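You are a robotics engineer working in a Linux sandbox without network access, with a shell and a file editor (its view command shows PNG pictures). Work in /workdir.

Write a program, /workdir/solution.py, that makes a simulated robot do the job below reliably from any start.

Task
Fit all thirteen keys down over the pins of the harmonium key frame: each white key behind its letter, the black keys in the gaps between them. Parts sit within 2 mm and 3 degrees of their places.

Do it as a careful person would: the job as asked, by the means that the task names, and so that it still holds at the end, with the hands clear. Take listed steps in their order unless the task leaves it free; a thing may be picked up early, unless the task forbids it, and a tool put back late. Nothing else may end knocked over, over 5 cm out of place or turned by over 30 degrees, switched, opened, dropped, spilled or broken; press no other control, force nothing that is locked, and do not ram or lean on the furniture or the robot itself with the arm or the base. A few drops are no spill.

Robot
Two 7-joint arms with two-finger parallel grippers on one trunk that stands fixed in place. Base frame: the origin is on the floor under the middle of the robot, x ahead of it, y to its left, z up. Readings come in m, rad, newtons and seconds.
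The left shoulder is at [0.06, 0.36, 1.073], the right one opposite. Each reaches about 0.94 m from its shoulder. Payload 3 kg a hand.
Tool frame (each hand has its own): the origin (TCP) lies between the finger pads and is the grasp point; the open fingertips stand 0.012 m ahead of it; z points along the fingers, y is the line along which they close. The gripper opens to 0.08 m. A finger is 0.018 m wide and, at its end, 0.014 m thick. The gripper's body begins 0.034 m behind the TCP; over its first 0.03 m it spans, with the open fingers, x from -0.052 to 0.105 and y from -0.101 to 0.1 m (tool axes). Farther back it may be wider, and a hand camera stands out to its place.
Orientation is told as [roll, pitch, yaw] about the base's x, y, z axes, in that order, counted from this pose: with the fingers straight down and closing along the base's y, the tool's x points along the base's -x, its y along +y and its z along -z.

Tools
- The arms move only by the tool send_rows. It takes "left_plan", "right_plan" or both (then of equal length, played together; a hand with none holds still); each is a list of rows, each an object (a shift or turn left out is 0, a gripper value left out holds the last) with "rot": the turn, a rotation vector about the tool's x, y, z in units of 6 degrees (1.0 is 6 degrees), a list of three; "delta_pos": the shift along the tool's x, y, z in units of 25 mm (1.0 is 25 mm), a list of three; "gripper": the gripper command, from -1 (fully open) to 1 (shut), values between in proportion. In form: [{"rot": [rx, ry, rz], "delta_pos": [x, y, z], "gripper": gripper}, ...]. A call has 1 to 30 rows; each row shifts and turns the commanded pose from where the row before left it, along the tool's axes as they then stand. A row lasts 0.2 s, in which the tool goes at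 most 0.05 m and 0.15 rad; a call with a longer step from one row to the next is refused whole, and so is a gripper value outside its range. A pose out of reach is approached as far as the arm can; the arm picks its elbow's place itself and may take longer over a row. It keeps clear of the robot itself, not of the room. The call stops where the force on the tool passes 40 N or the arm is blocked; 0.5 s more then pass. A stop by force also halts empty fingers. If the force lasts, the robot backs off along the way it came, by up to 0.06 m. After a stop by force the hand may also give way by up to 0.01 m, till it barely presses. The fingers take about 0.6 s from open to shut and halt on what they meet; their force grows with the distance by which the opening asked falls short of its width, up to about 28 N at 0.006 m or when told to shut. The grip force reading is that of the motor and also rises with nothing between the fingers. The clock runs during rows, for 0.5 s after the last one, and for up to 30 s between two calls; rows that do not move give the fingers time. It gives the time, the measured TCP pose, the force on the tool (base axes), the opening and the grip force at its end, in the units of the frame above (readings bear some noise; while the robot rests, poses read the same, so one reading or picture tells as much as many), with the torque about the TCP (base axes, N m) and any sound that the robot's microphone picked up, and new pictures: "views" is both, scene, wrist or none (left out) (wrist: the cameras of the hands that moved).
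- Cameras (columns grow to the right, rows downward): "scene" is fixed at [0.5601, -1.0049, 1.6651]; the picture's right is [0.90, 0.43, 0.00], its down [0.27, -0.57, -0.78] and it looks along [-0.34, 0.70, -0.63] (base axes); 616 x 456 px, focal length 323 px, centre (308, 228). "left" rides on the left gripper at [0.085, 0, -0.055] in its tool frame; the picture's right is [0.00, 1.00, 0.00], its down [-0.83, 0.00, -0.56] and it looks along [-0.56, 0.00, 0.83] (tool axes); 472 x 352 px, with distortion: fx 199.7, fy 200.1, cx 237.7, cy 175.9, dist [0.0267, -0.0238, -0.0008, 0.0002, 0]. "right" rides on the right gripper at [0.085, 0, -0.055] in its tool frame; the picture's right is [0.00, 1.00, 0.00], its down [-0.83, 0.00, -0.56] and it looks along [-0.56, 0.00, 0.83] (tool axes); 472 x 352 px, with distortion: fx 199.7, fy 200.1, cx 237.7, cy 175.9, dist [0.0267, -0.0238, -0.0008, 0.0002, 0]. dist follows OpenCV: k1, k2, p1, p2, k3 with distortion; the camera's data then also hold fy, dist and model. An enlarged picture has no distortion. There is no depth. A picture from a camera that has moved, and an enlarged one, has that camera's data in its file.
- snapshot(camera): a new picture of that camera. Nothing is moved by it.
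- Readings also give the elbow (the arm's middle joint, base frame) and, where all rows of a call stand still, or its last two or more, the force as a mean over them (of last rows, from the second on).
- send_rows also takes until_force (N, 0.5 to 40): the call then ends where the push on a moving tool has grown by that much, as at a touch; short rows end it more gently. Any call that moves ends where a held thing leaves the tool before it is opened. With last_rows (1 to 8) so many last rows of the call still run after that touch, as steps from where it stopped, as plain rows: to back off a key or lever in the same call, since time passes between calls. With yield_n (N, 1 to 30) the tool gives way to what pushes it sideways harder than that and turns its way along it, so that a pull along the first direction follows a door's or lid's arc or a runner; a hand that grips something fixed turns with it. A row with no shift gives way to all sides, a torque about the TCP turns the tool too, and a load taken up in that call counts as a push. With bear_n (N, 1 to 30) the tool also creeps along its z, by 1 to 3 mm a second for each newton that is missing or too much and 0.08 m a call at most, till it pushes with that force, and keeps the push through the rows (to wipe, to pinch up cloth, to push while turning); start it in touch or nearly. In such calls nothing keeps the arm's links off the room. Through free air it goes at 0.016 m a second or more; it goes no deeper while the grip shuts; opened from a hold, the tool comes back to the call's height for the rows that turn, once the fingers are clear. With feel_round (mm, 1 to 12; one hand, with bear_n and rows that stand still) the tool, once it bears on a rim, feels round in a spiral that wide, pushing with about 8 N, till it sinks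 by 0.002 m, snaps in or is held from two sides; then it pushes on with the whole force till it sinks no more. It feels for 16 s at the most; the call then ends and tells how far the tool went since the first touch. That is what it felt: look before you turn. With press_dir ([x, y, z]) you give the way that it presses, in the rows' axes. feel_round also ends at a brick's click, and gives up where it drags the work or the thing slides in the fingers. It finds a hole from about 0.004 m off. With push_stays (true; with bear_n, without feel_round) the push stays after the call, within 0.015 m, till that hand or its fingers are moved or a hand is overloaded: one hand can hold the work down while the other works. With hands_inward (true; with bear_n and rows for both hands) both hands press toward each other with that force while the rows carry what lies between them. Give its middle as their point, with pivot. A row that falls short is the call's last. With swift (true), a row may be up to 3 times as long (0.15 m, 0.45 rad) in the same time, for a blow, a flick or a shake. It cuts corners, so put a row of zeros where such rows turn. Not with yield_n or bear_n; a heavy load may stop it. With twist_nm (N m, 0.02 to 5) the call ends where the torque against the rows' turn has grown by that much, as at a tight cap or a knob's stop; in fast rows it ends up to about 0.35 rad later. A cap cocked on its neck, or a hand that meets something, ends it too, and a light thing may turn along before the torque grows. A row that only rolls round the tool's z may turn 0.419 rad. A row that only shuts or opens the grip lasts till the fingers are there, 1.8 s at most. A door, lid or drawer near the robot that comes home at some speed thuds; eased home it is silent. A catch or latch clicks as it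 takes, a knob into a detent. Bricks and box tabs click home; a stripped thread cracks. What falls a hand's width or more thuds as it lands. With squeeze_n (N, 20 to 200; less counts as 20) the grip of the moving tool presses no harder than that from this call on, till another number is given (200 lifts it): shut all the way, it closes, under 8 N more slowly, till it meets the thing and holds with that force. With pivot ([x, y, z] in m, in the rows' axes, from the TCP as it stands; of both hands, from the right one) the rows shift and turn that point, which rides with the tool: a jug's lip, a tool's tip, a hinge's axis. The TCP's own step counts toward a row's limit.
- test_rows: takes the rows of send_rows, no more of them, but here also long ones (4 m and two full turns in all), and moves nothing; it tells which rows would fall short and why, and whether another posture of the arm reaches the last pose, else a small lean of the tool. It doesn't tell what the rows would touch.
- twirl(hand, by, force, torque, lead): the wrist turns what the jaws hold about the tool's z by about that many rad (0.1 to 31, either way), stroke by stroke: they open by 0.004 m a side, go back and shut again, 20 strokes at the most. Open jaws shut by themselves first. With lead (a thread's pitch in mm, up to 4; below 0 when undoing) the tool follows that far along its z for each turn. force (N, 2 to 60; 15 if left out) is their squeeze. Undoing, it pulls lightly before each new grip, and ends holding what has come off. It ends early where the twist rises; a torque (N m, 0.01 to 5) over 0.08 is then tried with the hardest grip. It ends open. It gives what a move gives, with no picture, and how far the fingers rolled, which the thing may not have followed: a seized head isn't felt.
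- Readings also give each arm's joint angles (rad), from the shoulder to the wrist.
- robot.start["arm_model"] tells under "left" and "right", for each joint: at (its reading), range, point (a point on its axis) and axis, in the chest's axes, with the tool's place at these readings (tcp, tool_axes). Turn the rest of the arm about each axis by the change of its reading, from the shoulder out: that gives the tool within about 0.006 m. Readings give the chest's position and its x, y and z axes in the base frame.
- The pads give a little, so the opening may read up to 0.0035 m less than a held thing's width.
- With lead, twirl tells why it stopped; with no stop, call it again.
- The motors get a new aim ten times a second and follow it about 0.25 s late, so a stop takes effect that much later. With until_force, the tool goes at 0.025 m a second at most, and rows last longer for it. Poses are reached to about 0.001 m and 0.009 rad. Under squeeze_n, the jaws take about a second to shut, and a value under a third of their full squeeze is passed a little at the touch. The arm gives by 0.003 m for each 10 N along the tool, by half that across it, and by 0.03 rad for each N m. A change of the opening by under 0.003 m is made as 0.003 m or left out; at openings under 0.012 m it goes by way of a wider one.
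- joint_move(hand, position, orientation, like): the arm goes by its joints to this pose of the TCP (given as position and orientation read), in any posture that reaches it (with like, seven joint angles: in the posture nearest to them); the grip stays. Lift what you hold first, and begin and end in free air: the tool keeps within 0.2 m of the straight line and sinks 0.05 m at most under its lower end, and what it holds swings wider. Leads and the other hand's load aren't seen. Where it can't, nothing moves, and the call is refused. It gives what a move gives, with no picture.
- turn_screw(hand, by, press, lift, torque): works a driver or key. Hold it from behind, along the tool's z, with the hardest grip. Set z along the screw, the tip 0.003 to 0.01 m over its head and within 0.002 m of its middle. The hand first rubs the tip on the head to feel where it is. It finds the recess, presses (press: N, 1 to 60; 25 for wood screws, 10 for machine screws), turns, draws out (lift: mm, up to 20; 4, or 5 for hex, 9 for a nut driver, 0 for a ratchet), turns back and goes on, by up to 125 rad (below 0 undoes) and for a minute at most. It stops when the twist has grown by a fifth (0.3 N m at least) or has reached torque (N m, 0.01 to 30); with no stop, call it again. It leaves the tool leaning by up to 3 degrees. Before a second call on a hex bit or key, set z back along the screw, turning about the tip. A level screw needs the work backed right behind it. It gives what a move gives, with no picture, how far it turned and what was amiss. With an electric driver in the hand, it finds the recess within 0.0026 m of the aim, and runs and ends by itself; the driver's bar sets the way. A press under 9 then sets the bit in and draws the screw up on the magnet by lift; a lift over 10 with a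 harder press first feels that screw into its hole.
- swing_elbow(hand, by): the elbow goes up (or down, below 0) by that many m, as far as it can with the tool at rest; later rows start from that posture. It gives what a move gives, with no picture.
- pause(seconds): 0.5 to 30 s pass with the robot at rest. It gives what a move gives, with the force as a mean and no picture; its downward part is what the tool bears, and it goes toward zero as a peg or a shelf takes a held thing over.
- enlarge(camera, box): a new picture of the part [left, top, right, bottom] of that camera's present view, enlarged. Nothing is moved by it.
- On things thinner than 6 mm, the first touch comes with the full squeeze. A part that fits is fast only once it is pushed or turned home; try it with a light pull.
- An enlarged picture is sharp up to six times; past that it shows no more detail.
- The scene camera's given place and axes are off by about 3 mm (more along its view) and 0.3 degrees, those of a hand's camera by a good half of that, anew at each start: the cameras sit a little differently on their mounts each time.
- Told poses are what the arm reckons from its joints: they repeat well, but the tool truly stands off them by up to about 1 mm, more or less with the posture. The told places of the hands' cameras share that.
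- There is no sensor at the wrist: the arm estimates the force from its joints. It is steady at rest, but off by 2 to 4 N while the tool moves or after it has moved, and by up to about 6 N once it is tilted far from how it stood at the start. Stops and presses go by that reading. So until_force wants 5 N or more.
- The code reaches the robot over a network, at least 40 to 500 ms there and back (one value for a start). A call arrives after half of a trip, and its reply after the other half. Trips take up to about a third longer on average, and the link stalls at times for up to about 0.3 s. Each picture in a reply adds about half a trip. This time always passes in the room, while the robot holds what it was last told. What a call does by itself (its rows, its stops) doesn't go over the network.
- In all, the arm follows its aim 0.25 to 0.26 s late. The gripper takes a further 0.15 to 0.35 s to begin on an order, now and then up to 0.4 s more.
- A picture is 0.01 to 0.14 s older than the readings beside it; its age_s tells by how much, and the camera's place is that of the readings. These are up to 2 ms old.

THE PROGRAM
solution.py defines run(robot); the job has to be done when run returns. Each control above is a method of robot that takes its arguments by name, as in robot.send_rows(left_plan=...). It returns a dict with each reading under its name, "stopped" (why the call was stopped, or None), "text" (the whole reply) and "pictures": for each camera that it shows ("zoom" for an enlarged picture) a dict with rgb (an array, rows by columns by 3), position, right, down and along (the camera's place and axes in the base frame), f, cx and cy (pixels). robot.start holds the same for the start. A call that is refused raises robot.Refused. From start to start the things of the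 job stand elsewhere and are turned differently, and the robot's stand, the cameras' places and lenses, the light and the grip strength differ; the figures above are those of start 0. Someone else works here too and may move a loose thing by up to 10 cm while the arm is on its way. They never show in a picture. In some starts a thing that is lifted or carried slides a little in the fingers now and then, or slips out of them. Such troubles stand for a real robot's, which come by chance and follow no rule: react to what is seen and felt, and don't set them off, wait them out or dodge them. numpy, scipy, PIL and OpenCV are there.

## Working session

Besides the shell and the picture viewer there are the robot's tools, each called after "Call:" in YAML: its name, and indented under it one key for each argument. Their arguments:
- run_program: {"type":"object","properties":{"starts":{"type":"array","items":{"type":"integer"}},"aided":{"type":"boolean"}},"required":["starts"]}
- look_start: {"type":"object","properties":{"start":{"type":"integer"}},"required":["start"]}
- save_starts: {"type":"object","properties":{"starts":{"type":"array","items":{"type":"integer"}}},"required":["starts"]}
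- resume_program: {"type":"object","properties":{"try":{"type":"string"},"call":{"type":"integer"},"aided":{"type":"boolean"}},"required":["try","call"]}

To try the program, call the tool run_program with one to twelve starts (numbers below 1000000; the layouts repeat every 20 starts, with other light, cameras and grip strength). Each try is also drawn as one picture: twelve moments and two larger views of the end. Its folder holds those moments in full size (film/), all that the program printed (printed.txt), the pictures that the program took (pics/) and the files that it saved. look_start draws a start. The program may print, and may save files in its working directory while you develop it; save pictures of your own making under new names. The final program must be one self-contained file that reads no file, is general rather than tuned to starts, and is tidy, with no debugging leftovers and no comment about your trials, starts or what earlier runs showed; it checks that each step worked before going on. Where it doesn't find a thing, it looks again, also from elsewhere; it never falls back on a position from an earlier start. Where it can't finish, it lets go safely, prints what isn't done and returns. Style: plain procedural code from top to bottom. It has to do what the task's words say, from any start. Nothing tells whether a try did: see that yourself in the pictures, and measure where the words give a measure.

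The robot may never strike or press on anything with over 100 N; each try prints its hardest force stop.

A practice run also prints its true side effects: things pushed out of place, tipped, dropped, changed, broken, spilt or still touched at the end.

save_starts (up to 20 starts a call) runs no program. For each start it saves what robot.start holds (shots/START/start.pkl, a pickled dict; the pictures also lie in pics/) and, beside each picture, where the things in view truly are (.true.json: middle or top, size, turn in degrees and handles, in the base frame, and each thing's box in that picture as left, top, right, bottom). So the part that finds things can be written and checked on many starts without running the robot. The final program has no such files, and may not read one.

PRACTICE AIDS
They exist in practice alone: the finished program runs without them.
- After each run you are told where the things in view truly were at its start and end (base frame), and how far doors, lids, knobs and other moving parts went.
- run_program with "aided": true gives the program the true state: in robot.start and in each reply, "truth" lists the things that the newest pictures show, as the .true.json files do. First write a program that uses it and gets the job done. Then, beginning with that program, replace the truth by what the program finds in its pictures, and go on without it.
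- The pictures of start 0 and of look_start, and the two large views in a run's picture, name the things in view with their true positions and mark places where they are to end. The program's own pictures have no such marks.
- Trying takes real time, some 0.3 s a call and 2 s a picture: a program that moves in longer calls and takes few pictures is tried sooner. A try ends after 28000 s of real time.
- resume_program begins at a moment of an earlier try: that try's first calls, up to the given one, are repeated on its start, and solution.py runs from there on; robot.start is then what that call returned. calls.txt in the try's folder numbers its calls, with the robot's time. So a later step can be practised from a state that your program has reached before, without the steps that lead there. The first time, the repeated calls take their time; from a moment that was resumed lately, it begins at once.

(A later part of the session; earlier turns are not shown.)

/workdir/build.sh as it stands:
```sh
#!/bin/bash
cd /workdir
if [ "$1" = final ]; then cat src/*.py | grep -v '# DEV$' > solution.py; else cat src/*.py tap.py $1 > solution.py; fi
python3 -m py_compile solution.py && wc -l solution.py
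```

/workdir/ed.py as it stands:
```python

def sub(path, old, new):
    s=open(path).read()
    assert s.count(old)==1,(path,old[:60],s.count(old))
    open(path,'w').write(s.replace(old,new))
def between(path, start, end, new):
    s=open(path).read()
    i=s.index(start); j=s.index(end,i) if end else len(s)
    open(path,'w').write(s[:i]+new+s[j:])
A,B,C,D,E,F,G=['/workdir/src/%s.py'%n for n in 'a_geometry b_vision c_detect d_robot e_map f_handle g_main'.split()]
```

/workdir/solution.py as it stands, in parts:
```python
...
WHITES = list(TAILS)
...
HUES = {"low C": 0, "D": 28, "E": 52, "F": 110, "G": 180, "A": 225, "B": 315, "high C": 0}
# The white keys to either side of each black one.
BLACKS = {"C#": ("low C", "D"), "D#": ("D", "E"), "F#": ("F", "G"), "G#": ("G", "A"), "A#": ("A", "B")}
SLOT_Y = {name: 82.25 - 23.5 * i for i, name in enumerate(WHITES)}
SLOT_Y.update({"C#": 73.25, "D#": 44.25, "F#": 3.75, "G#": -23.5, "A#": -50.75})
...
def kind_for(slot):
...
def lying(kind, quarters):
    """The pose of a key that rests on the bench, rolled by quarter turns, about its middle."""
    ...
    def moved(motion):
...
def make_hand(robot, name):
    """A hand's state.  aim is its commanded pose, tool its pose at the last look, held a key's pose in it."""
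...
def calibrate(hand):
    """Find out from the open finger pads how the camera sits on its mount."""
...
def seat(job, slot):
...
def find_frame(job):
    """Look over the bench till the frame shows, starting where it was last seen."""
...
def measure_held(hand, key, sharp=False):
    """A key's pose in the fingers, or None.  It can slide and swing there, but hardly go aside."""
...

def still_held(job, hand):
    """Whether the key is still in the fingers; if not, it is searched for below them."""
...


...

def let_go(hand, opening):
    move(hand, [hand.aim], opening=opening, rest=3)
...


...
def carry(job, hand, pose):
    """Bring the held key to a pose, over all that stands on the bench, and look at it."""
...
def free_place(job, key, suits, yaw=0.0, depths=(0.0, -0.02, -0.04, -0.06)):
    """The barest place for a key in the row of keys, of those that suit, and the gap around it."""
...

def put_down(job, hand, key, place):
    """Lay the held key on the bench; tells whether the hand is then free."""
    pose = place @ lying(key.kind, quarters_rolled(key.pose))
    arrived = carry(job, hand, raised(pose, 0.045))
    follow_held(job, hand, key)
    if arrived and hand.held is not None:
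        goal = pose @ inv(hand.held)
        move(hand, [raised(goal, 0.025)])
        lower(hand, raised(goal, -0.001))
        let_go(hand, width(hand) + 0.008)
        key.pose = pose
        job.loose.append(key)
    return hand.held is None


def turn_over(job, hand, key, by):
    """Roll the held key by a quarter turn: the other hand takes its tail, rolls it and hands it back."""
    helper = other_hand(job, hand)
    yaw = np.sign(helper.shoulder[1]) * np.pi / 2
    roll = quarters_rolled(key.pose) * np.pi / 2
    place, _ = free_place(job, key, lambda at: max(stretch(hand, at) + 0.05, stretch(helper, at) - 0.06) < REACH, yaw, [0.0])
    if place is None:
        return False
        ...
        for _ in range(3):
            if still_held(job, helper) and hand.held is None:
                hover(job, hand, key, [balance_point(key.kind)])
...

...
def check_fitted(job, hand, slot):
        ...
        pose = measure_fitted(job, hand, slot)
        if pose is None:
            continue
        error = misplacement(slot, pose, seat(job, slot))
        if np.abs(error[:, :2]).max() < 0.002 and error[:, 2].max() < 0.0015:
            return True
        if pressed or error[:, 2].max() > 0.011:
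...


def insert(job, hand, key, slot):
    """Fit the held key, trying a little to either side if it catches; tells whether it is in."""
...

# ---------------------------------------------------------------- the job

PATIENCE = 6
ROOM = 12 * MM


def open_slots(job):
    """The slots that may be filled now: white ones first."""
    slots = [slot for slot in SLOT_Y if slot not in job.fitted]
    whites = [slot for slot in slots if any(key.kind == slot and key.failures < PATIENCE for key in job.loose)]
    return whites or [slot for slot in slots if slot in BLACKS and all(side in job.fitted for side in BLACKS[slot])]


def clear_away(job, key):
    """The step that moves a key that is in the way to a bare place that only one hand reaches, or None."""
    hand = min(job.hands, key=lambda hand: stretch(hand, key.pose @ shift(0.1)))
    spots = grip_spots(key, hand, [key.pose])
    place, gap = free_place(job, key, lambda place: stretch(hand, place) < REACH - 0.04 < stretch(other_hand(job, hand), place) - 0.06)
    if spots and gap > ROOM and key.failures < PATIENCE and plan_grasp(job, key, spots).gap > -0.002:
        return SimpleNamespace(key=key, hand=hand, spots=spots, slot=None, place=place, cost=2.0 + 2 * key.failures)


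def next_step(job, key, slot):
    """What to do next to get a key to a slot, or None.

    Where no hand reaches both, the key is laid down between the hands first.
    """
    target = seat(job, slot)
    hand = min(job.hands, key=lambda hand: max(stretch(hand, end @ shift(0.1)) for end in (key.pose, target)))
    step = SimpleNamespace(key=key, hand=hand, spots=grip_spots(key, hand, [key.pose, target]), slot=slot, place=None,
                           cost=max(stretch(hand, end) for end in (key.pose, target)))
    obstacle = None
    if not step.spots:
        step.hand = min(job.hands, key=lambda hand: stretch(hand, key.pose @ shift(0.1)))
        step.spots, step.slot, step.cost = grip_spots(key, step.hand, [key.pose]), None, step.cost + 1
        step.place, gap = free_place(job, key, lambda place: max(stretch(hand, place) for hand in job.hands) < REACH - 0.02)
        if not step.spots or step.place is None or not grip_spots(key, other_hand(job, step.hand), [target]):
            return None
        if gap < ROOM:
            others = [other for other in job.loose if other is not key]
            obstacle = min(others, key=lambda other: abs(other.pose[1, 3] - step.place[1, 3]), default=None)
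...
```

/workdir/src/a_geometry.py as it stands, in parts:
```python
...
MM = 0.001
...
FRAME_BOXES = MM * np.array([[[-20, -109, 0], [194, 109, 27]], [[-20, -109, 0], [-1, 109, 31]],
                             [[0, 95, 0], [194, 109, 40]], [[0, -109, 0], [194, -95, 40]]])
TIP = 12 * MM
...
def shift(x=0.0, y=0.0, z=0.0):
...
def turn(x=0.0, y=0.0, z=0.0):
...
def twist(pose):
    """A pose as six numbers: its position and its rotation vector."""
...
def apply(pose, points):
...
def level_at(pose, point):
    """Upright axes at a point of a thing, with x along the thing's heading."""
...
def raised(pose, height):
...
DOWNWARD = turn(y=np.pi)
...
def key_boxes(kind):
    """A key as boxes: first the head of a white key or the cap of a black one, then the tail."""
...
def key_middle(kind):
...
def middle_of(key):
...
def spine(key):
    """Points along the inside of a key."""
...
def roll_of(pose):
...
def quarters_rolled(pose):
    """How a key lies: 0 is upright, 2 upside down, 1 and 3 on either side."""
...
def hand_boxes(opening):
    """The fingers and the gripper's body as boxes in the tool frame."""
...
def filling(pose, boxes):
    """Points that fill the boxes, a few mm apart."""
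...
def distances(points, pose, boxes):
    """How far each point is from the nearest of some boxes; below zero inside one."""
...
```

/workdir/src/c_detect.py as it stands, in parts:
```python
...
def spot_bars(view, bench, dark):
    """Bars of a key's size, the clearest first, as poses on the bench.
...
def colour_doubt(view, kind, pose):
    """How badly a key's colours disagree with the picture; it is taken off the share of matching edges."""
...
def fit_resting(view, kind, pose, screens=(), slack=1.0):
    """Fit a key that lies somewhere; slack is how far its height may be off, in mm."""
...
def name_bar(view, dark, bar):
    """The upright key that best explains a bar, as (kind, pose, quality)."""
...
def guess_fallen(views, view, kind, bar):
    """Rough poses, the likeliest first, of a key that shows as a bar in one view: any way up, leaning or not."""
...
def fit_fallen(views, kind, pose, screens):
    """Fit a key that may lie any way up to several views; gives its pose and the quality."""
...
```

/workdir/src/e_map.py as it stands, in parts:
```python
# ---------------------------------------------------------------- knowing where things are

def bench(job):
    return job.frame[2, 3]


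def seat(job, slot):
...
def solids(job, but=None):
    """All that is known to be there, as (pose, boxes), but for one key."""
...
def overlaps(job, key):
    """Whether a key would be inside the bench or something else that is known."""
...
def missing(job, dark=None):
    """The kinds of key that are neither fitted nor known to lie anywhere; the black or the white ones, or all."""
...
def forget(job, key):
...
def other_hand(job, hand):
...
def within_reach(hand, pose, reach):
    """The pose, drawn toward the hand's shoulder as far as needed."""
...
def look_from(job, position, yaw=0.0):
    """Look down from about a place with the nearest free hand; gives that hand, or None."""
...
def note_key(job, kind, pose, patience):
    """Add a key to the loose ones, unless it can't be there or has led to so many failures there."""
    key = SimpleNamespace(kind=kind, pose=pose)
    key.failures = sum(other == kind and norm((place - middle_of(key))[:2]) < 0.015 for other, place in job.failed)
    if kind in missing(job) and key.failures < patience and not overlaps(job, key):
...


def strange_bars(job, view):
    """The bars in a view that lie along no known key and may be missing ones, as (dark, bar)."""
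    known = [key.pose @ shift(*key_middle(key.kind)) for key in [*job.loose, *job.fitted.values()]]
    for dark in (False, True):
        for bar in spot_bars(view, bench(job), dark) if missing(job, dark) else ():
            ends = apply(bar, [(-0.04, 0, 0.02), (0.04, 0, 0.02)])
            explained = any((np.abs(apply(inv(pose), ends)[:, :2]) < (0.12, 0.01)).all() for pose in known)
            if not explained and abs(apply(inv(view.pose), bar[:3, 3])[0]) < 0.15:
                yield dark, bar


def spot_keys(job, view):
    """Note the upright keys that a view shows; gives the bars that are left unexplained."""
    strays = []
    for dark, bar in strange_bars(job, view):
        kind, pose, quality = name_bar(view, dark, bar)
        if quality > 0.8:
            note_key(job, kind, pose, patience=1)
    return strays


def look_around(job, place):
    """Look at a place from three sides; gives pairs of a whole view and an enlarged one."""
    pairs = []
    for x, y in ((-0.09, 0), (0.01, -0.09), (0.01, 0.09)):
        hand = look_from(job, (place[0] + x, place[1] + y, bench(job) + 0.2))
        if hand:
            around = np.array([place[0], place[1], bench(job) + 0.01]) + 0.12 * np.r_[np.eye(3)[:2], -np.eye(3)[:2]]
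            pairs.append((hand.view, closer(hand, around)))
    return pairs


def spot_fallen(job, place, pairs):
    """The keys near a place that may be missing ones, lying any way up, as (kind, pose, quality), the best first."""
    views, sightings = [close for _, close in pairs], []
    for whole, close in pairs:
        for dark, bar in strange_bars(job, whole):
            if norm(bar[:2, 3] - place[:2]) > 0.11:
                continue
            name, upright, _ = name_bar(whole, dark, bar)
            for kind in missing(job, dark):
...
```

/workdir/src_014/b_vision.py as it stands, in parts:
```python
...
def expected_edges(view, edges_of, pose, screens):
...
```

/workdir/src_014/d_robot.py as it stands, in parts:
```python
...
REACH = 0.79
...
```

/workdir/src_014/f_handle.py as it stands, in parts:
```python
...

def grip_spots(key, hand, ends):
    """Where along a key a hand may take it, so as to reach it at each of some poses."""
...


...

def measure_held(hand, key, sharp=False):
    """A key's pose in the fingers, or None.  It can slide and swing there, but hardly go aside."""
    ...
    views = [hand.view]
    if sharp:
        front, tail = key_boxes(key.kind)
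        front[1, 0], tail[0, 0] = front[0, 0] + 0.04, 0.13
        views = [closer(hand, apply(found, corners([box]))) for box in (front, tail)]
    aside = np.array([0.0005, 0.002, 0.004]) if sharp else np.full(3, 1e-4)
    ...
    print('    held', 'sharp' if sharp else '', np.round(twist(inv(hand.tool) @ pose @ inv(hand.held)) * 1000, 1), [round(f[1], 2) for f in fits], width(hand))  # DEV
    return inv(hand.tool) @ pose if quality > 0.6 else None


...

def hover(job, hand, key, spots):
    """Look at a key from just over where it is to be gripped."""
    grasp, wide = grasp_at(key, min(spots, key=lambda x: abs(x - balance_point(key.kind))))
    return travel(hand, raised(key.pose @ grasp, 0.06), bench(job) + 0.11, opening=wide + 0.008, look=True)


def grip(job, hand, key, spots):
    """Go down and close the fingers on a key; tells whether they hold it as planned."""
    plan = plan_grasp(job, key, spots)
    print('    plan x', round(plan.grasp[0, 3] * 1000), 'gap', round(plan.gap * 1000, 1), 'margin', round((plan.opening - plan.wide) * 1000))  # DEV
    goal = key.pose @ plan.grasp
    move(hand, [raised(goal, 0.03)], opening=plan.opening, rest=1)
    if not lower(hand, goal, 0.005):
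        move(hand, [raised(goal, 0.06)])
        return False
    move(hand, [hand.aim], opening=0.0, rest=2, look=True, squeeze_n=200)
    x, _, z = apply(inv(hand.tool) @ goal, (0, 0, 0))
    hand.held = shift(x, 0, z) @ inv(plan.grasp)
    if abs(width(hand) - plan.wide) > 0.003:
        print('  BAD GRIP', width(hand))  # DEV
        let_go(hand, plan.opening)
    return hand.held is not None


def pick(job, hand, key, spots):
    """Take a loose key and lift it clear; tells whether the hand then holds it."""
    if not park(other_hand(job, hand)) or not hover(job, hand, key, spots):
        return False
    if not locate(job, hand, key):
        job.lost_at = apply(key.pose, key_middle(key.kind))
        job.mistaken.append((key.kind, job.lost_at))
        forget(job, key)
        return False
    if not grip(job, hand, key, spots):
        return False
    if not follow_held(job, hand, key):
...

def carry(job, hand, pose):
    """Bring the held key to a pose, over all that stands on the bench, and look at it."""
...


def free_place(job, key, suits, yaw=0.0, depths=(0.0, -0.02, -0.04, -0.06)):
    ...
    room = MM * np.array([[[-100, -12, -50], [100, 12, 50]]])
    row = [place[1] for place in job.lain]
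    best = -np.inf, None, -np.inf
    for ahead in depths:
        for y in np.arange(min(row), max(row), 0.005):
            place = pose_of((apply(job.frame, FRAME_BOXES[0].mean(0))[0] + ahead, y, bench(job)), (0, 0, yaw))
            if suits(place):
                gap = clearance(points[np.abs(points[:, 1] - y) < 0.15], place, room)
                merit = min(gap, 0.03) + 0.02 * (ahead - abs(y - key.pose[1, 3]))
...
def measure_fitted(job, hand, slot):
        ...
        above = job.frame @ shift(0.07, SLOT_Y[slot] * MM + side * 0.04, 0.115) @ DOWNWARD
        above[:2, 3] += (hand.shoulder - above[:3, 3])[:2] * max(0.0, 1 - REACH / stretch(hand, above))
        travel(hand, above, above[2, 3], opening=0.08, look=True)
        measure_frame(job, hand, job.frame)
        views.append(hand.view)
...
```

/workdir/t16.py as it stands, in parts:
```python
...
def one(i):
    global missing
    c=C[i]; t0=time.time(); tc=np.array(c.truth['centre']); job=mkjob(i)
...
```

```bash
cat /tmp/bash_jobs.1000/5c7aa1469177/stdout | tail -n 1; cat /tmp/bash_jobs.1000/5c7aa1469177/stderr | tail -5
```

```text
-0.11 0.22 0.26 0.28 0.49 0.66 0.71 0.83 0.84 0.85 0.86 0.86 0.9 0.92 0.93 0.94 0.94 0.95 0.95 0.95 0.96 0.96 0.97 0.97 0 D q0.94 f0.32 e2 r0 15s | 1 B q0.86 f0.00 e1 r12 9s | 2 black q0.87 f0.57 e0 r90 11s | 3 black q0.88 f0.66 e2 r-86 15s | 4 A q0.85 f0.43 e2 r-179 26s | 5 high C q0.78 f0.51 e1 r90 57s | 6 black q0.93 f0.73 e2 r0 55s | 7 F q0.76 f0.44 e1 r-90 33s | 8 black q0.78 f0.53 e1 r-84 45s | 9 G q0.80 f0.49 e0 r-1 103s | 10 black q0.95 f0.87 e2 r90 52s | 11 E q0.80 f0.40 e2 r90 17s | 12 black q0.94 f0.65 e2 r88 10s | 13 black q0.77 f0.48 e1 r-90 30s | 14 high C q0.85 f0.52 e2 r172 41s | 15 black q0.91 f0.84 e2 r-88 40s | 16 black q0.92 f0.80 e1 r-90 55s | 17 B q0.89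 f0.45 e1 r0 37s | 18 XX A q0.90 f0.90 e57 r-90 59s | 19 F q0.82 f0.66 e2 r-89 105s | 20 black q0.94 f0.83 e2 r5 98s | 21 low C q0.83 f0.54 e1 r90 107s | 22 F q0.73 f0.48 e1 r-1 32s | 23 E q0.69 f0.65 e2 r91 20s | 24 high C q0.67 f0.61 e1 r-1 52s | 25 XX black q0.80 f0.80 e81 r90 35s | 26 black q0.73 f0.58 e1 r-91 21s | 27 black q0.96 f0.74 e2 r90 25s | 28 low C q0.74 f0.61 e4 r91 39s | 29 black q0.83 f0.60 e2 r89 22s | 30 G q0.71 f0.53 e1 r1 47s | 31 A q0.92 f0.70 e2 r0 81s | 32 high C q0.89 f0.65 e1 r175 15s | 33 black q0.90 f0.56 e1 r-90 12s | 34 G q0.75 f0.63 e3 r90 21s | 35 black q0.89 f0.81 e1 r-155 15s | 36 low C q0.83 f0.00 e1 r89 8s | 37 high C q0.87 f0.34 e1 r0 21s | 38 low C q0.90 f0.32 e1 r0 12s | 39 black q0.95 f0.70 e1 r137 11s | 40 G q0.88 f0.33 e1 r-178 16s | 41 XX black q0.92 f0.92 e86 r-178 23s | 42 black q0.91 f0.69 e1 r0 18s | 43 E q0.82 f0.46 e1 r-179 28s | 44 XX black q0.94 f0.94 e81 r-179 47s | 45 black q0.88 f0.51 e1 r-90 26s | 46 F q0.88 f0.44 e1 r-89 47s

real	14m52.644s
user	26m49.881s
sys	1m40.207s
```

View /workdir/v/a.png

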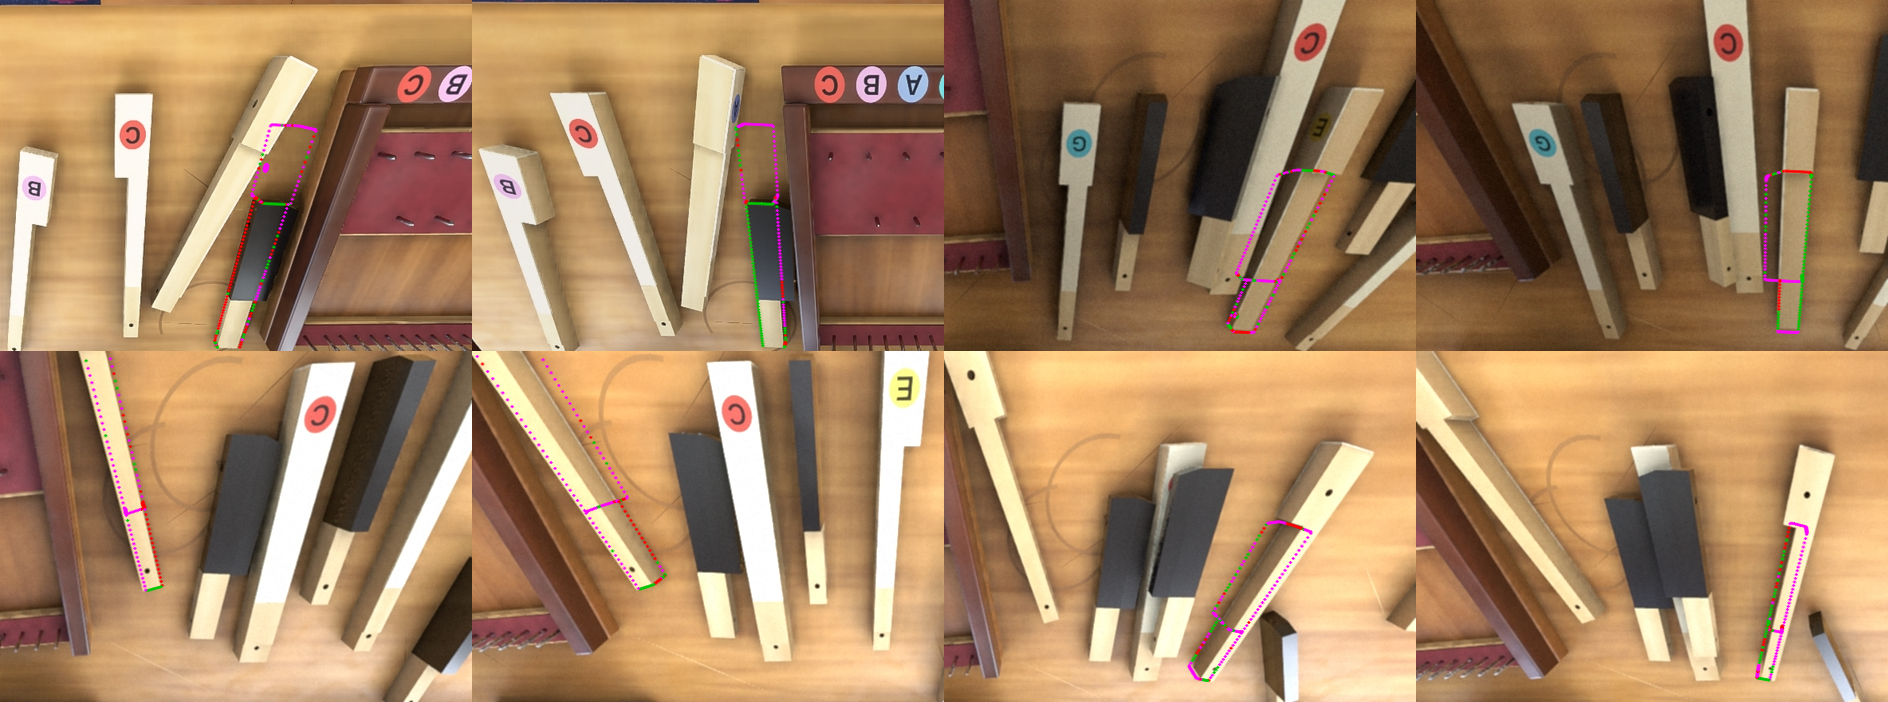

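```bash
cd /workdir && python3 - <<'E'
from t16 import *
P=pickle.load(open('dropfits.pkl','rb'))
ims=[]
for i in (18,41,44,25):
    c=C[i]; job=mkjob(i); p=P[i]
    print(i,apply(p,key_middle(c.kind)),[(len(expected_edges(v,partial(fallen_edges,c.kind),p,solids(job))[0]),len(expected_edges(v,partial(fallen_edges,c.kind),p,[])[0])) for v in c.zoom], fit_fallen(c.zoom,c.kind,p,solids(job))[1],fit_fallen(c.zoom,c.kind,p,[])[1],[colour_doubt(v,c.kind,p) for v in c.zoom])
    print([(k.kind,middle_of(k)) for k in job.loose if norm(middle_of(k)-apply(p,key_middle(c.kind)))<0.05])
E
```

```text
18 [ 0.63 -0.08  0.81] [(224, 224), (226, 226), (204, 204)] 0.4560669456066946 0.4560669456066946 [0.0, 0.0, 0.0]
[]
41 [0.62 0.1  0.8 ] [(190, 190), (137, 137), (148, 148)] 0.1029411764705882 0.1029411764705882 [0.5, 0.5, 0.5]
[]
44 [0.68 0.27 0.8 ] [(189, 189), (189, 189), (177, 177)] 0.5304659498207885 0.5304659498207885 [0.5, 0.5, 0.0]
[]
25 [0.7  0.31 0.81] [(190, 198), (162, 198), (186, 186)] 0.5470588235294118 0.5034965034965035 [0.0, 0.0, 0.0]
[]
```

```bash
cd /workdir && python3 - <<'E'
import t16
from t16 import *
import dev
i=41;c=C[i]; job=mkjob(i); tc=np.array(c.truth['centre'])
dev.missing=lambda job,dark=None:[k for k in [c.kind] if dark in (None,k=='black')]
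res=spot_fallen(job,tc+[0.01,0.01,0],list(zip(c.near,c.zoom)))
for k,p,q in res[:12]: print(k,apply(p,key_middle(k)),round(q,2),round(np.degrees(roll_of(p))),round(fit_fallen(c.zoom,k,p,solids(job))[1],2))
print(tc)
E
```

```text
black [0.67 0.17 0.81] 0.86 -94 0.86
black [0.66 0.17 0.81] 0.65 -74 0.65
black [0.66 0.17 0.81] 0.63 -76 0.65
black [0.61 0.17 0.81] 0.5 -103 0.5
black [0.61 0.17 0.81] 0.45 78 0.45
black [0.66 0.17 0.81] 0.44 112 0.41
black [0.67 0.16 0.81] 0.43 75 0.48
black [0.66 0.17 0.81] 0.41 93 0.39
black [0.66 0.17 0.81] 0.39 -8 0.35
black [0.61 0.17 0.81] 0.36 83 0.44
black [0.66 0.18 0.81] 0.35 -58 0.41
black [0.66 0.17 0.81] 0.33 64 0.38
[0.67 0.17 0.81]
```

```bash
cd /workdir && sed -i 's/^    global missing$/    import dev/; s/^    missing=lambda/    dev.missing=lambda/' t16.py && time timeout 570 python3 t16.py
```

```text
0 D q0.94 f0.32 e2 r0 15s | 1 B q0.86 f0.00 e1 r12 9s | 2 black q0.87 f0.57 e0 r90 4s | 3 black q0.88 f0.66 e2 r-86 8s | 4 A q0.85 f0.43 e2 r-179 11s | 5 high C q0.78 f0.24 e1 r90 17s | 6 black q0.93 f0.53 e2 r0 9s | 7 F q0.76 f0.44 e1 r-90 8s | 8 black q0.78 f0.28 e1 r-84 6s | 9 G q0.80 f0.00 e0 r-1 19s | 10 black q0.95 f0.71 e2 r90 13s | 11 E q0.80 f0.40 e2 r90 18s | 12 black q0.94 f0.65 e2 r88 7s | 13 black q0.77 f0.37 e1 r-90 15s | 14 high C q0.85 f0.32 e2 r172 18s | 15 black q0.91 f0.68 e2 r-88 9s | 16 black q0.92 f0.44 e1 r-90 7s | 17 B q0.89 f0.00 e1 r0 9s | 18 A q0.85 f0.69 e1 r-90 12s | 19 F q0.82 f0.45 e2 r-89 21s | 20 black q0.94 f0.64 e2 r5 13s | 21 low C q0.82 f0.30 e1 r90 15s | 22 F q0.73 f0.36 e1 r-1 16s | 23 E q0.69 f0.54 e2 r91 15s | 24 high C q0.67 f0.59 e1 r-1 23s | 25 black q0.66 f0.59 e1 r131 8s | 26 black q0.73 f0.58 e1 r-91 15s | 27 black q0.96 f0.72 e2 r90 12s | 28 XX low C q0.65 f0.54 e7 r-89 10s | 29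 black q0.83 f0.60 e2 r89 8s | 30 G q0.71 f0.49 e1 r1 10s | 31 A q0.92 f0.41 e2 r0 17s | 32 high C q0.89 f0.65 e1 r175 9s | 33 black q0.90 f0.56 e1 r-90 7s | 34 G q0.75 f0.63 e3 r90 10s | 35 black q0.89 f0.54 e1 r-155 5s | 36 low C q0.83 f0.00 e1 r89 9s | 37 high C q0.87 f0.32 e1 r0 12s | 38 low C q0.90 f0.32 e1 r0 12s | 39 black q0.95 f0.70 e1 r137 12s | 40 G q0.88 f0.00 e1 r-178 10s | 41 black q0.86 f0.50 e1 r-93 4s | 42 black q0.91 f0.69 e1 r0 6s | 43 E q0.82 f0.46 e1 r-179 14s | 44 XX black q0.53 f0.53 e77 r44 9s | 45 black q0.88 f0.51 e1 r-90 15s | 46 F q0.88 f0.44 e1 r-89 15s
real	4m47.475s
user	8m54.587s
sys	0m33.201s
```

```bash
cd /workdir && python3 - <<'E'
exec(open('ed.py').read())
between(E,'def strange_bars',None,'''def strange_bars(job, view):
    """The bars in a view that lie along no known key and may be missing ones, as (dark, bar)."""
    for dark in (False, True):
        for bar in spot_bars(view, bench(job), dark) if missing(job, dark) else ():
            ends = apply(bar, [(-0.04, 0, 0.02), (0.04, 0, 0.02)])
            known = [level_at(key.pose, key_middle(key.kind)) for key in [*job.loose, *job.fitted.values()]
                     if (key.kind == "black") == dark]
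            explained = any((np.abs(apply(inv(pose), ends)[:, :2]) < (0.12, 0.01)).all() for pose in known)
            if not explained and abs(apply(inv(view.pose), bar[:3, 3])[0]) < 0.15:
                yield dark, bar


def spot_upright(job, view):
    """Note the upright keys that a view shows."""
    for dark, bar in strange_bars(job, view):
        kind, pose, quality = name_bar(view, dark, bar)
        if quality > 0.8:
            note_key(job, kind, pose, patience=1)


def spot_fallen(job, place, pairs):
    """What may be missing keys near a place, lying any way up, as (kind, pose, quality), the best first."""
    views, sightings = [close for _, close in pairs], []
    for whole, close in pairs:
        for dark, bar in strange_bars(job, whole):
            if norm(bar[:2, 3] - place[:2]) > 0.11:
                continue
            name, upright, _ = name_bar(whole, dark, bar)
            for kind in missing(job, dark):
                poses = [upright] * (kind == name) + guess_fallen(views, close, kind, bar)
                poses = [pose for pose in poses if not overlaps(job, SimpleNamespace(kind=kind, pose=pose))]
                sightings += [(kind, *fit_fallen(views, kind, pose, solids(job))) for pose in poses[:8]]
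    return sorted(sightings, key=lambda sighting: -sighting[2])


def examine(job, place, least):
    """Look at a place from three sides: check the keys known there, and note others of at least some quality."""
    place, pairs = np.array([place[0], place[1], bench(job) + 0.01]), []
    for offset in ((-0.09, 0, 0.19), (0.01, -0.09, 0.19), (0.01, 0.09, 0.19)):
        hand = look_from(job, place + offset)
        if hand:
            pairs.append((hand.view, closer(hand, place + [(-0.12, 0, 0), (0.12, 0, 0), (0, -0.12, 0), (0, 0.12, 0)])))
    views = [whole for whole, _ in pairs]
    for key in [key for key in job.loose if norm(middle_of(key) - place) < 0.12 and views]:
        pose, quality = fit(views, partial(key_edges, key.kind), key.pose, level_at(key.pose, key_middle(key.kind)),
                            (0.003, 0.003, 0.001, 0.01, 0.005, 0.03), solids(job, but=key), (4, 2.5, 1.5, 1))
        print('    check', key.kind, np.round(twist(inv(key.pose) @ pose) * 1000, 1), round(quality, 2))  # DEV
        key.pose = pose
        if quality < 0.62:
            forget(job, key)
    for view in views:
        spot_upright(job, view)
    for kind, pose, quality in spot_fallen(job, place, pairs):
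        if quality > least - 0.1 and kind in missing(job): print('    fallen', kind, round(quality, 2))  # DEV
        if quality > least:
            note_key(job, kind, pose, PATIENCE)


def survey(job):
    """Look along the bench for the missing keys, then closely at all that might be one, and again from elsewhere."""
    x, y, _ = apply(job.frame, FRAME_BOXES[0].mean(0))
    near = job.failed[-1][1] if job.failed else np.array([x, y - 0.5, 0])
    row = sorted(y + np.arange(-0.42, 0.5, 0.13), key=lambda aside: abs(aside - near[1]))
    for ahead, offset, yaw in ((-0.045, 0, 0), (0.05, 0.06, 0), (-0.12, -0.06, 0), (0.03, 0.08, -np.pi / 2)):
        views = []
        for aside in row:
            hand = look_from(job, (x + ahead, aside + offset, bench(job) + 0.25), yaw) if missing(job) else None
            if hand:
                views.append(hand.view)
                spot_upright(job, hand.view)
        places = [bar[:3, 3] for view in views for _, bar in strange_bars(job, view) if abs(bar[0, 3] - x) < 0.15]
        places = [place for place in places if distances(place[None], job.frame, FRAME_BOXES)[0] > 0.01]
        while places and missing(job):
            place = min(places, key=lambda place: norm((place - near)[:2]))
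            places = [other for other in places if norm(other - place) > 0.06]
            examine(job, place, 0.62)


def locate(job, hand, key):
    """Measure a key from close above; tells whether it is there."""
    screens = solids(job, but=key)
    guess, _ = search([hand.view], partial(key_edges, key.kind), key.pose, level_at(key.pose, key_middle(key.kind)),
                      (0.009, 0.006, 0, 0, 0, 0.04), screens=screens)
    pose, quality = fit_resting(hand.view, key.kind, guess, screens, slack=2.0)
    print('    confirm', key.kind, np.round(twist(inv(key.pose) @ pose) * 1000, 1), round(quality, 2), round((pose[2, 3] - bench(job)) * 1000, 1))  # DEV
    there = quality > (0.55 if quarters_rolled(key.pose) or key.failures else 0.75)
    if there:
        key.pose = pose
    return there


''')
sub(E,'''# ---------------------------------------------------------------- knowing where things are

''','''# ---------------------------------------------------------------- knowing where things are

PATIENCE = 6


''')
between(F,'def grip_spots','def measure_held','''def grip_spots(key, hand, ends, anywhere=False):
    """Where along a key a hand may take it, so as to reach it at each of some poses.

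    To be fitted, a key is taken about its middle; to be moved aside it may be taken anywhere.
    """
    spots = [*range(66 if key.kind == "black" else 62, 127, 4)]
    if anywhere:
        spots += [54, 148, 160, 172, 186] if key.kind == "black" else [4, 16, 28, 136, 148, 160, 172, 186]
    return [x for x in MM * np.array(spots) if all(stretch(hand, end @ shift(x)) < REACH for end in ends)]


def grasp_at(key, x):
    """The tool's pose in a key's frame that takes it squarely from above at x, and the key's width there."""
    box = next(box for box in key_boxes(key.kind) if x < box[1, 0])
    upright = turn(x=-quarters_rolled(key.pose) * np.pi / 2)
    _, wide, high = np.abs(upright[:3, :3].T @ (box[1] - box[0]))
    return shift(x, *box.mean(0)[1:]) @ upright @ shift(z=high / 2 - GRIP_DEPTH + TIP) @ DOWNWARD, wide


def squared(key):
    """The pose that the fingers will give a key that leans to one side, and how much more room it takes till then."""
    lean = (roll_of(key.pose) + np.pi / 4) % (np.pi / 2) - np.pi / 4
    axis = shift(*key_middle(key.kind))
    return key.pose @ axis @ turn(x=-lean) @ inv(axis), abs(np.sin(lean)) * key_boxes(key.kind)[0, 1, 2]


def plan_grasp(job, key, spots):
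    """Where to take a key: near its balance point, with room for the fingers, and elsewhere after each failure."""
    things = [filling(*thing) for thing in solids(job, but=key)]
    things = [points[norm(points - middle_of(key), axis=1) < 0.14] for points in things]
    liked = balance_point(key.kind) + (0.0, 0.0, 0.03, -0.08, 0.09, -0.03)[key.failures % 6]
    pose, extra = squared(key)
    plans = []
    for x, margin in itertools.product(spots, (0.008, 0.004)):
        grasp, wide = grasp_at(key, x)
        opening = wide + extra + margin
        gaps = [distances(points, pose @ grasp, hand_boxes(opening)).min(initial=1.0) for points in things]
        plans.append(SimpleNamespace(merit=min(*gaps, 0.003) - 0.04 * abs(x - liked) + 0.3 * margin, goal=pose @ grasp,
                                     grasp=grasp, wide=wide, opening=opening, gap=min(gaps), nearest=np.argmin(gaps)))
    return max(plans, key=lambda plan: plan.merit)


''')
sub(F,'''    return inv(hand.tool) @ pose if quality > 0.6 else None
''','''    if sharp:
        quality -= colour_doubt(hand.view, key.kind, pose)
    return inv(hand.tool) @ pose if quality > (0.45 if quarters_rolled(key.pose) else 0.6) else None
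''')
between(F,'def hover','def carry','''def hover(job, hand, key, spots):
    """Look at a key from just over where it is to be gripped."""
    grasp, wide = grasp_at(key, min(spots, key=lambda x: abs(x - balance_point(key.kind))))
    return travel(hand, raised(squared(key)[0] @ grasp, 0.06), bench(job) + 0.11, opening=wide + 0.008, look=True)


def grip(job, hand, key, spots):
    """Go down and close the fingers on a key; tells whether they hold it as planned."""
    plan = plan_grasp(job, key, spots)
    print('    plan x', round(plan.grasp[0, 3] * 1000), 'gap', round(plan.gap * 1000, 1), 'margin', round((plan.opening - plan.wide) * 1000))  # DEV
    move(hand, [raised(plan.goal, 0.06), raised(plan.goal, 0.03)][norm((plan.goal - hand.aim)[:2, 3]) < 0.02:],
         opening=plan.opening, rest=1)
    if not lower(hand, plan.goal, 0.005):
        move(hand, [raised(plan.goal, 0.06)])
        return False
    move(hand, [hand.aim], opening=0.0, rest=2, look=True, squeeze_n=200)
    x, _, z = apply(inv(hand.tool) @ plan.goal, (0, 0, 0))
    hand.held = shift(x, 0, z) @ inv(plan.grasp)
    if abs(width(hand) - plan.wide) > 0.003 or not follow_held(job, hand, key):
        print('  BAD GRIP', width(hand))  # DEV
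        let_go(hand, max(plan.opening, width(hand) + 0.006))
    return hand.held is not None


def pick(job, hand, key, spots):
    """Take a loose key and lift it clear; tells whether the hand then holds it."""
    found = park(other_hand(job, hand)) and hover(job, hand, key, spots) and locate(job, hand, key)
    if found and grip(job, hand, key, spots):
        forget(job, key)
        move(hand, [raised(hand.aim, CARRY_HEIGHT)], 0.02, look=True)
        follow_held(job, hand, key)
    return hand.held is not None


''')
sub(F,'''    row = [place[1] for place in job.lain]
''','')
sub(F,'np.arange(min(row), max(row), 0.005)','np.arange(min(job.lain), max(job.lain), 0.005)')
sub(F,'gap = clearance(points[np.abs(points[:, 1] - y) < 0.15], place, room)','gap = distances(points[np.abs(points[:, 1] - y) < 0.15], place, room).min(initial=1.0)')
sub(F,'''        above[:2, 3] += (hand.shoulder - above[:3, 3])[:2] * max(0.0, 1 - REACH / stretch(hand, above))
        travel(hand, above, above[2, 3], opening=0.08, look=True)
''','''        travel(hand, within_reach(hand, above, REACH), above[2, 3], opening=0.08, look=True)
''')
E
grep -n "lost_at\|mistaken\|covered(\|clearance(" src/*.py
```

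```text
src/f_handle.py:79:    job.lost_at, hand.held = hand.aim[:3, 3], None
src/f_handle.py:280:        job.lost_at = apply(key.pose, key_middle(key.kind))
src/g_main.py:84:                          loose=[], fitted={}, lain=[], mistaken=[], lost_at=None)
src/g_main.py:92:            step = choose(job) if job.lost_at is None else None
```

```bash
cd /workdir && python3 - <<'E'
exec(open('ed.py').read())
between(A,'# The white keys to either side','SLOT_Y = ','')
sub(F,'''    spots = [*range(66 if key.kind == "black" else 62, 127, 4)]
''','''    spots = [*range(66 if key.kind == "black" else 62, 107 if quarters_rolled(key.pose) else 127, 4)]
''')
sub(F,'''[54, 148, 160, 172, 186] if key.kind == "black" else [4, 16, 28, 136, 148, 160, 172, 186]''','''[54, 122, 148, 160, 172, 186] if key.kind == "black" else [4, 16, 28, *range(114, 187, 12)]''')
sub(F,'''    things = [filling(*thing) for thing in solids(job, but=key)]
    things = [points[norm(points - middle_of(key), axis=1) < 0.14] for points in things]
''','''    things = solids(job, but=key)
    clouds = [filling(*thing) for thing in things]
    clouds = [points[norm(points - middle_of(key), axis=1) < 0.14] for points in clouds]
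''')
sub(F,'''.min(initial=1.0) for points in things]
        plans.append(SimpleNamespace(merit=min(*gaps, 0.003) - 0.04 * abs(x - liked) + 0.3 * margin, goal=pose @ grasp,
                                     grasp=grasp, wide=wide, opening=opening, gap=min(gaps), nearest=np.argmin(gaps)))
''','''.min(initial=1.0) for points in clouds]
        plans.append(SimpleNamespace(merit=min(*gaps, 0.003) - 0.04 * abs(x - liked) + 0.3 * margin,
                                     goal=pose @ grasp, grasp=grasp, wide=wide, opening=opening,
                                     gap=min(gaps), nearest=things[np.argmin(gaps)][0]))
''')
between(F,'def still_held','def let_go','''def still_held(hand, key):
    """Whether the key is still in the fingers; if not, it is taken to be somewhere below them."""
    if width(hand) > 0.005:
        return True
    print('  SLIPPED OUT', np.round(hand.aim[:3, 3], 3))  # DEV
    key.pose, hand.held = hand.aim @ hand.held, None
    move(hand, [raised(hand.aim, 0.06)], rest=4)
    return False


def follow_held(hand, key, sharp=False):
    """Bring the key's pose in the fingers up to date; tells whether it is there and was seen."""
    held = measure_held(hand, key, sharp) if still_held(hand, key) else None
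    if held is not None:
        hand.held = held
    return held is not None


''')
s=open(F).read().replace('follow_held(job, ','follow_held(').replace('still_held(job, hand)','still_held(hand, key)').replace('still_held(job, helper)','still_held(helper, key)'); open(F,'w').write(s)
sub(F,'''    move(hand, [raised(plan.goal, 0.06), raised(plan.goal, 0.03)][norm((plan.goal - hand.aim)[:2, 3]) < 0.02:],
         opening=plan.opening, rest=1)
''','''    move(hand, [raised(plan.goal, 0.035)], opening=plan.opening, rest=1)
''')
sub(F,'''    if abs(width(hand) - plan.wide) > 0.003 or not follow_held(hand, key):
''','''    if abs(width(hand) - plan.wide) > 0.003 or not follow_held(hand, key):
''')
sub(F,'''    if found and grip(job, hand, key, spots):
        forget(job, key)
''','''    forget(job, key)
    if found and grip(job, hand, key, spots):
''')
between(F,'def put_down','def turn_over','''def put_down(job, hand, key, place):
    """Lay the held key on the bench, or below the hand if it can't get there; tells whether it is at the place."""
    pose = place @ lying(key.kind, quarters_rolled(key.pose))
    arrived = carry(job, hand, raised(pose, 0.045))
    follow_held(hand, key)
    if hand.held is None:
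        return False
    if not arrived:
        pose[:2, 3] = (hand.aim @ hand.held)[:2, 3]
    goal = pose @ inv(hand.held)
    if arrived:
        move(hand, [raised(goal, 0.025)])
    lower(hand, raised(goal, -0.001))
    let_go(hand, width(hand) + 0.008)
    key.pose = pose
    return arrived


''')
sub(F,'def turn_over(job, hand, key, by):','def turn_over(job, hand, key, spots):')
sub(F,'''    roll = quarters_rolled(key.pose) * np.pi / 2
''','''    roll = quarters_rolled(key.pose) * np.pi / 2
    by = -np.pi / 2 if quarters_rolled(key.pose) == 1 else np.pi / 2
''')
sub(F,'''            if still_held(helper, key) and hand.held is None:
                hover(job, hand, key, [balance_point(key.kind)])
                locate(job, hand, key)
                grip(job, hand, key, [balance_point(key.kind)])
''','''            if hand.held is None and helper.held is not None and still_held(helper, key):
                hover(job, hand, key, spots)
                locate(job, hand, key)
                grip(job, hand, key, spots)
''')
sub(F,'''    if pose is None:
        job.lost_at = apply(key.pose, key_middle(key.kind))
    else:
        key.pose = pose
''','''    if pose is not None:
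        key.pose = pose
''')
open(G,'w').write('''# ---------------------------------------------------------------- the job

ROOM = 12 * MM


def open_slots(job):
    """The slots that may be filled now.  A black key waits till the fingers are done with the white ones near it."""
    empty = [slot for slot in SLOT_Y if slot not in job.fitted]
    return [slot for slot in empty if job.tries[slot] < PATIENCE and
            (slot in WHITES or all(abs(SLOT_Y[slot] - SLOT_Y[other]) > 33 for other in empty if other in WHITES))]


def pinned_by(job, key):
    """A loose key that rests on this one, or None."""
    above = np.vstack([spine(key) + (0, 0, height) for height in (0.015, 0.025)])
    return next((other for other in job.loose
                 if other is not key and distances(above, other.pose, key_boxes(other.kind)).min() < 0), None)


def nearest_hand(job, *poses):
    return min(job.hands, key=lambda hand: max(stretch(hand, pose @ shift(0.1)) for pose in poses))


def lay_step(job, key, suits):
    """The step that takes a key to a bare place that suits, or None if it is hemmed in or there is no room."""
    hand = nearest_hand(job, key.pose)
    place, gap = free_place(job, key, lambda place: stretch(hand, place) < REACH - 0.02 and suits(hand, place))
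    spots = grip_spots(key, hand, [key.pose, place @ lying(key.kind, 0)], anywhere=True) if gap > ROOM else []
    if not spots or key.failures >= PATIENCE or pinned_by(job, key) or plan_grasp(job, key, spots).gap < -0.002:
        return None
    return SimpleNamespace(key=key, hand=hand, spots=spots, slot=None, place=place, cost=2.0 + key.failures)


def next_step(job, key, slot):
    """What to do next to get a key to a slot, or None.

    Where no hand reaches both, the key is laid down between the hands first.  A key
    that is hemmed in is drawn out by an end, or else the key in its way is moved.
    """
    def shared(hand, place):
        return stretch(other_hand(job, hand), place) < REACH - 0.02

    def outlying(hand, place):
        return stretch(other_hand(job, hand), place) > REACH + 0.02

    def any_place(hand, place):
        return True

    target = seat(job, slot)
    hand = nearest_hand(job, key.pose, target)
    spots = grip_spots(key, hand, [key.pose, target])
    if pinned_by(job, key):
        return lay_step(job, pinned_by(job, key), any_place)
    if not spots:
        between = [other for other in job.loose if other is not key
                   and max(stretch(hand, other.pose @ shift(0.1)) for hand in job.hands) < REACH + 0.02]
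        steps = (lay_step(job, *move) for move in [(key, shared), *((other, outlying) for other in between)])
        return next(filter(None, steps), None)
    step = SimpleNamespace(key=key, hand=hand, spots=spots, slot=slot, place=None,
                           cost=max(stretch(hand, end) for end in (key.pose, target)))
    plan = plan_grasp(job, key, spots)
    if plan.gap > 0 and key.failures < 3:
        return step
    step.cost += 3
    blocking = [other for other in job.loose if other.pose is plan.nearest]
    return next(filter(None, (lay_step(job, other, any_place) for other in [key, *blocking])), step)


def choose(job):
    """The easiest next step, or None.  White keys go first, and beside fitted ones where they can."""
    options = []
    for key, slot in itertools.product(job.loose, open_slots(job)):
        step = next_step(job, key, slot) if kind_for(slot) == key.kind and key.failures < PATIENCE else None
        if step:
            apart = bool(job.fitted) and all(abs(SLOT_Y[slot] - SLOT_Y[other]) > 24 for other in job.fitted)
            trouble = max(0, key.failures + job.tries[slot] - 2) + bool(quarters_rolled(key.pose))
            way = norm(key.pose[:3, 3] - seat(job, slot)[:3, 3])
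            options.append((step.cost + 0.2 * way + 1.5 * apart + 2 * trouble + 10 * (slot not in WHITES), step))
    return min(options, key=lambda option: option[0])[1] if options else None


def carry_out(job, step):
    """Take a key and lay it down, or set it upright and fit it; tells whether all went as planned."""
    key, hand = step.key, step.hand
    print('STEP', key.kind, step.slot, hand.name, None if step.place is None else np.round(step.place[:2, 3], 3), 'q', quarters_rolled(key.pose), 't', hand.reply['time'])  # DEV
    if not pick(job, hand, key, step.spots):
        return False
    if step.slot is None:
        if not put_down(job, hand, key, step.place):
            return False
        key.failures = 0
        job.loose.append(key)
        return True
    while quarters_rolled(key.pose) and turn_over(job, hand, key, step.spots):
        pass
    if not quarters_rolled(key.pose) and insert(job, hand, key, step.slot):
        return True
    if hand.held is not None:
        job.tries[step.slot] += 1
        put_down(job, hand, key, free_place(job, key, lambda place: stretch(hand, place) < REACH - 0.04)[0])
    return False


def run(robot):
    job = SimpleNamespace(hands=[make_hand(robot, "left"), make_hand(robot, "right")], frame=None,
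                          loose=[], fitted={}, lain=[], failed=[], tries=Counter())
    for hand in sorted(job.hands, key=lambda hand: norm(hand.aim[:3, 3] - hand.park[:3, 3])):
        for ahead in (0.0, -0.08, 0.08):
            travel(hand, shift(ahead) @ hand.park, hand.park[2, 3], opening=0.08, rest=2, look=True)
            if calibrate(hand):
                break
    if find_frame(job):
        for _ in range(60):
            step = choose(job)
            if step is None:
                survey(job)
                step = choose(job)
            if step is None:
                break
            if not carry_out(job, step):
                step.key.failures += 1
                job.failed.append((step.key.kind, middle_of(step.key)))
                examine(job, middle_of(step.key), 0.7)
                survey(job)
    for hand in job.hands:
        park(hand)
    undone = [slot for slot in SLOT_Y if slot not in job.fitted]
    print("Not fitted: " + ", ".join(undone) if undone else "All thirteen keys are fitted.")
''')
E
./build.sh; python3 -m pyflakes solution.py 2>&1 | head
```

```text
1334 solution.py
python3.13: No module named pyflakes
```

```bash
cd /workdir && python3 - <<'E'
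exec(open('ed.py').read())
sub(E,"norm((place - middle_of(key))[:2]) < 0.015","norm(place - middle_of(key)) < 0.015")
sub(G,'''    if not spots:
        between''','''    if not any(grip_spots(key, hand, [target]) for hand in job.hands):
        return None
    if not spots:
        between''')
E
cat > x4.py <<'E'
_pick=pick; _rng=[None]; _n=[0]
def pick(job, hand, key, spots):
    if _rng[0] is None: _rng[0]=np.random.default_rng(int(job.frame[0,3]*1e6))
    rng=_rng[0]
    if not _pick(job,hand,key,spots): return False
    if _n[0]<7 and rng.random()<0.5 and key.kind!='D':
        _n[0]+=1; a=hand.aim
        g=shift(rng.uniform(-.01,.01),rng.uniform(-0.015,.015),rng.uniform(-0.01,.02))@a@turn(z=rng.uniform(-.2,.2))@turn(x=rng.uniform(-.35,.35))
        move(hand,[g]); move(hand,[g],opening=0.05,rest=5); move(hand,[a],opening=0.0,rest=5)
        print('FORCED DROP'); still_held(hand,key); return False
    return True
E
./build.sh x4.py; grep -n "_run = run" solution.py
```

```text
1347 solution.py
1329:_run = run
```

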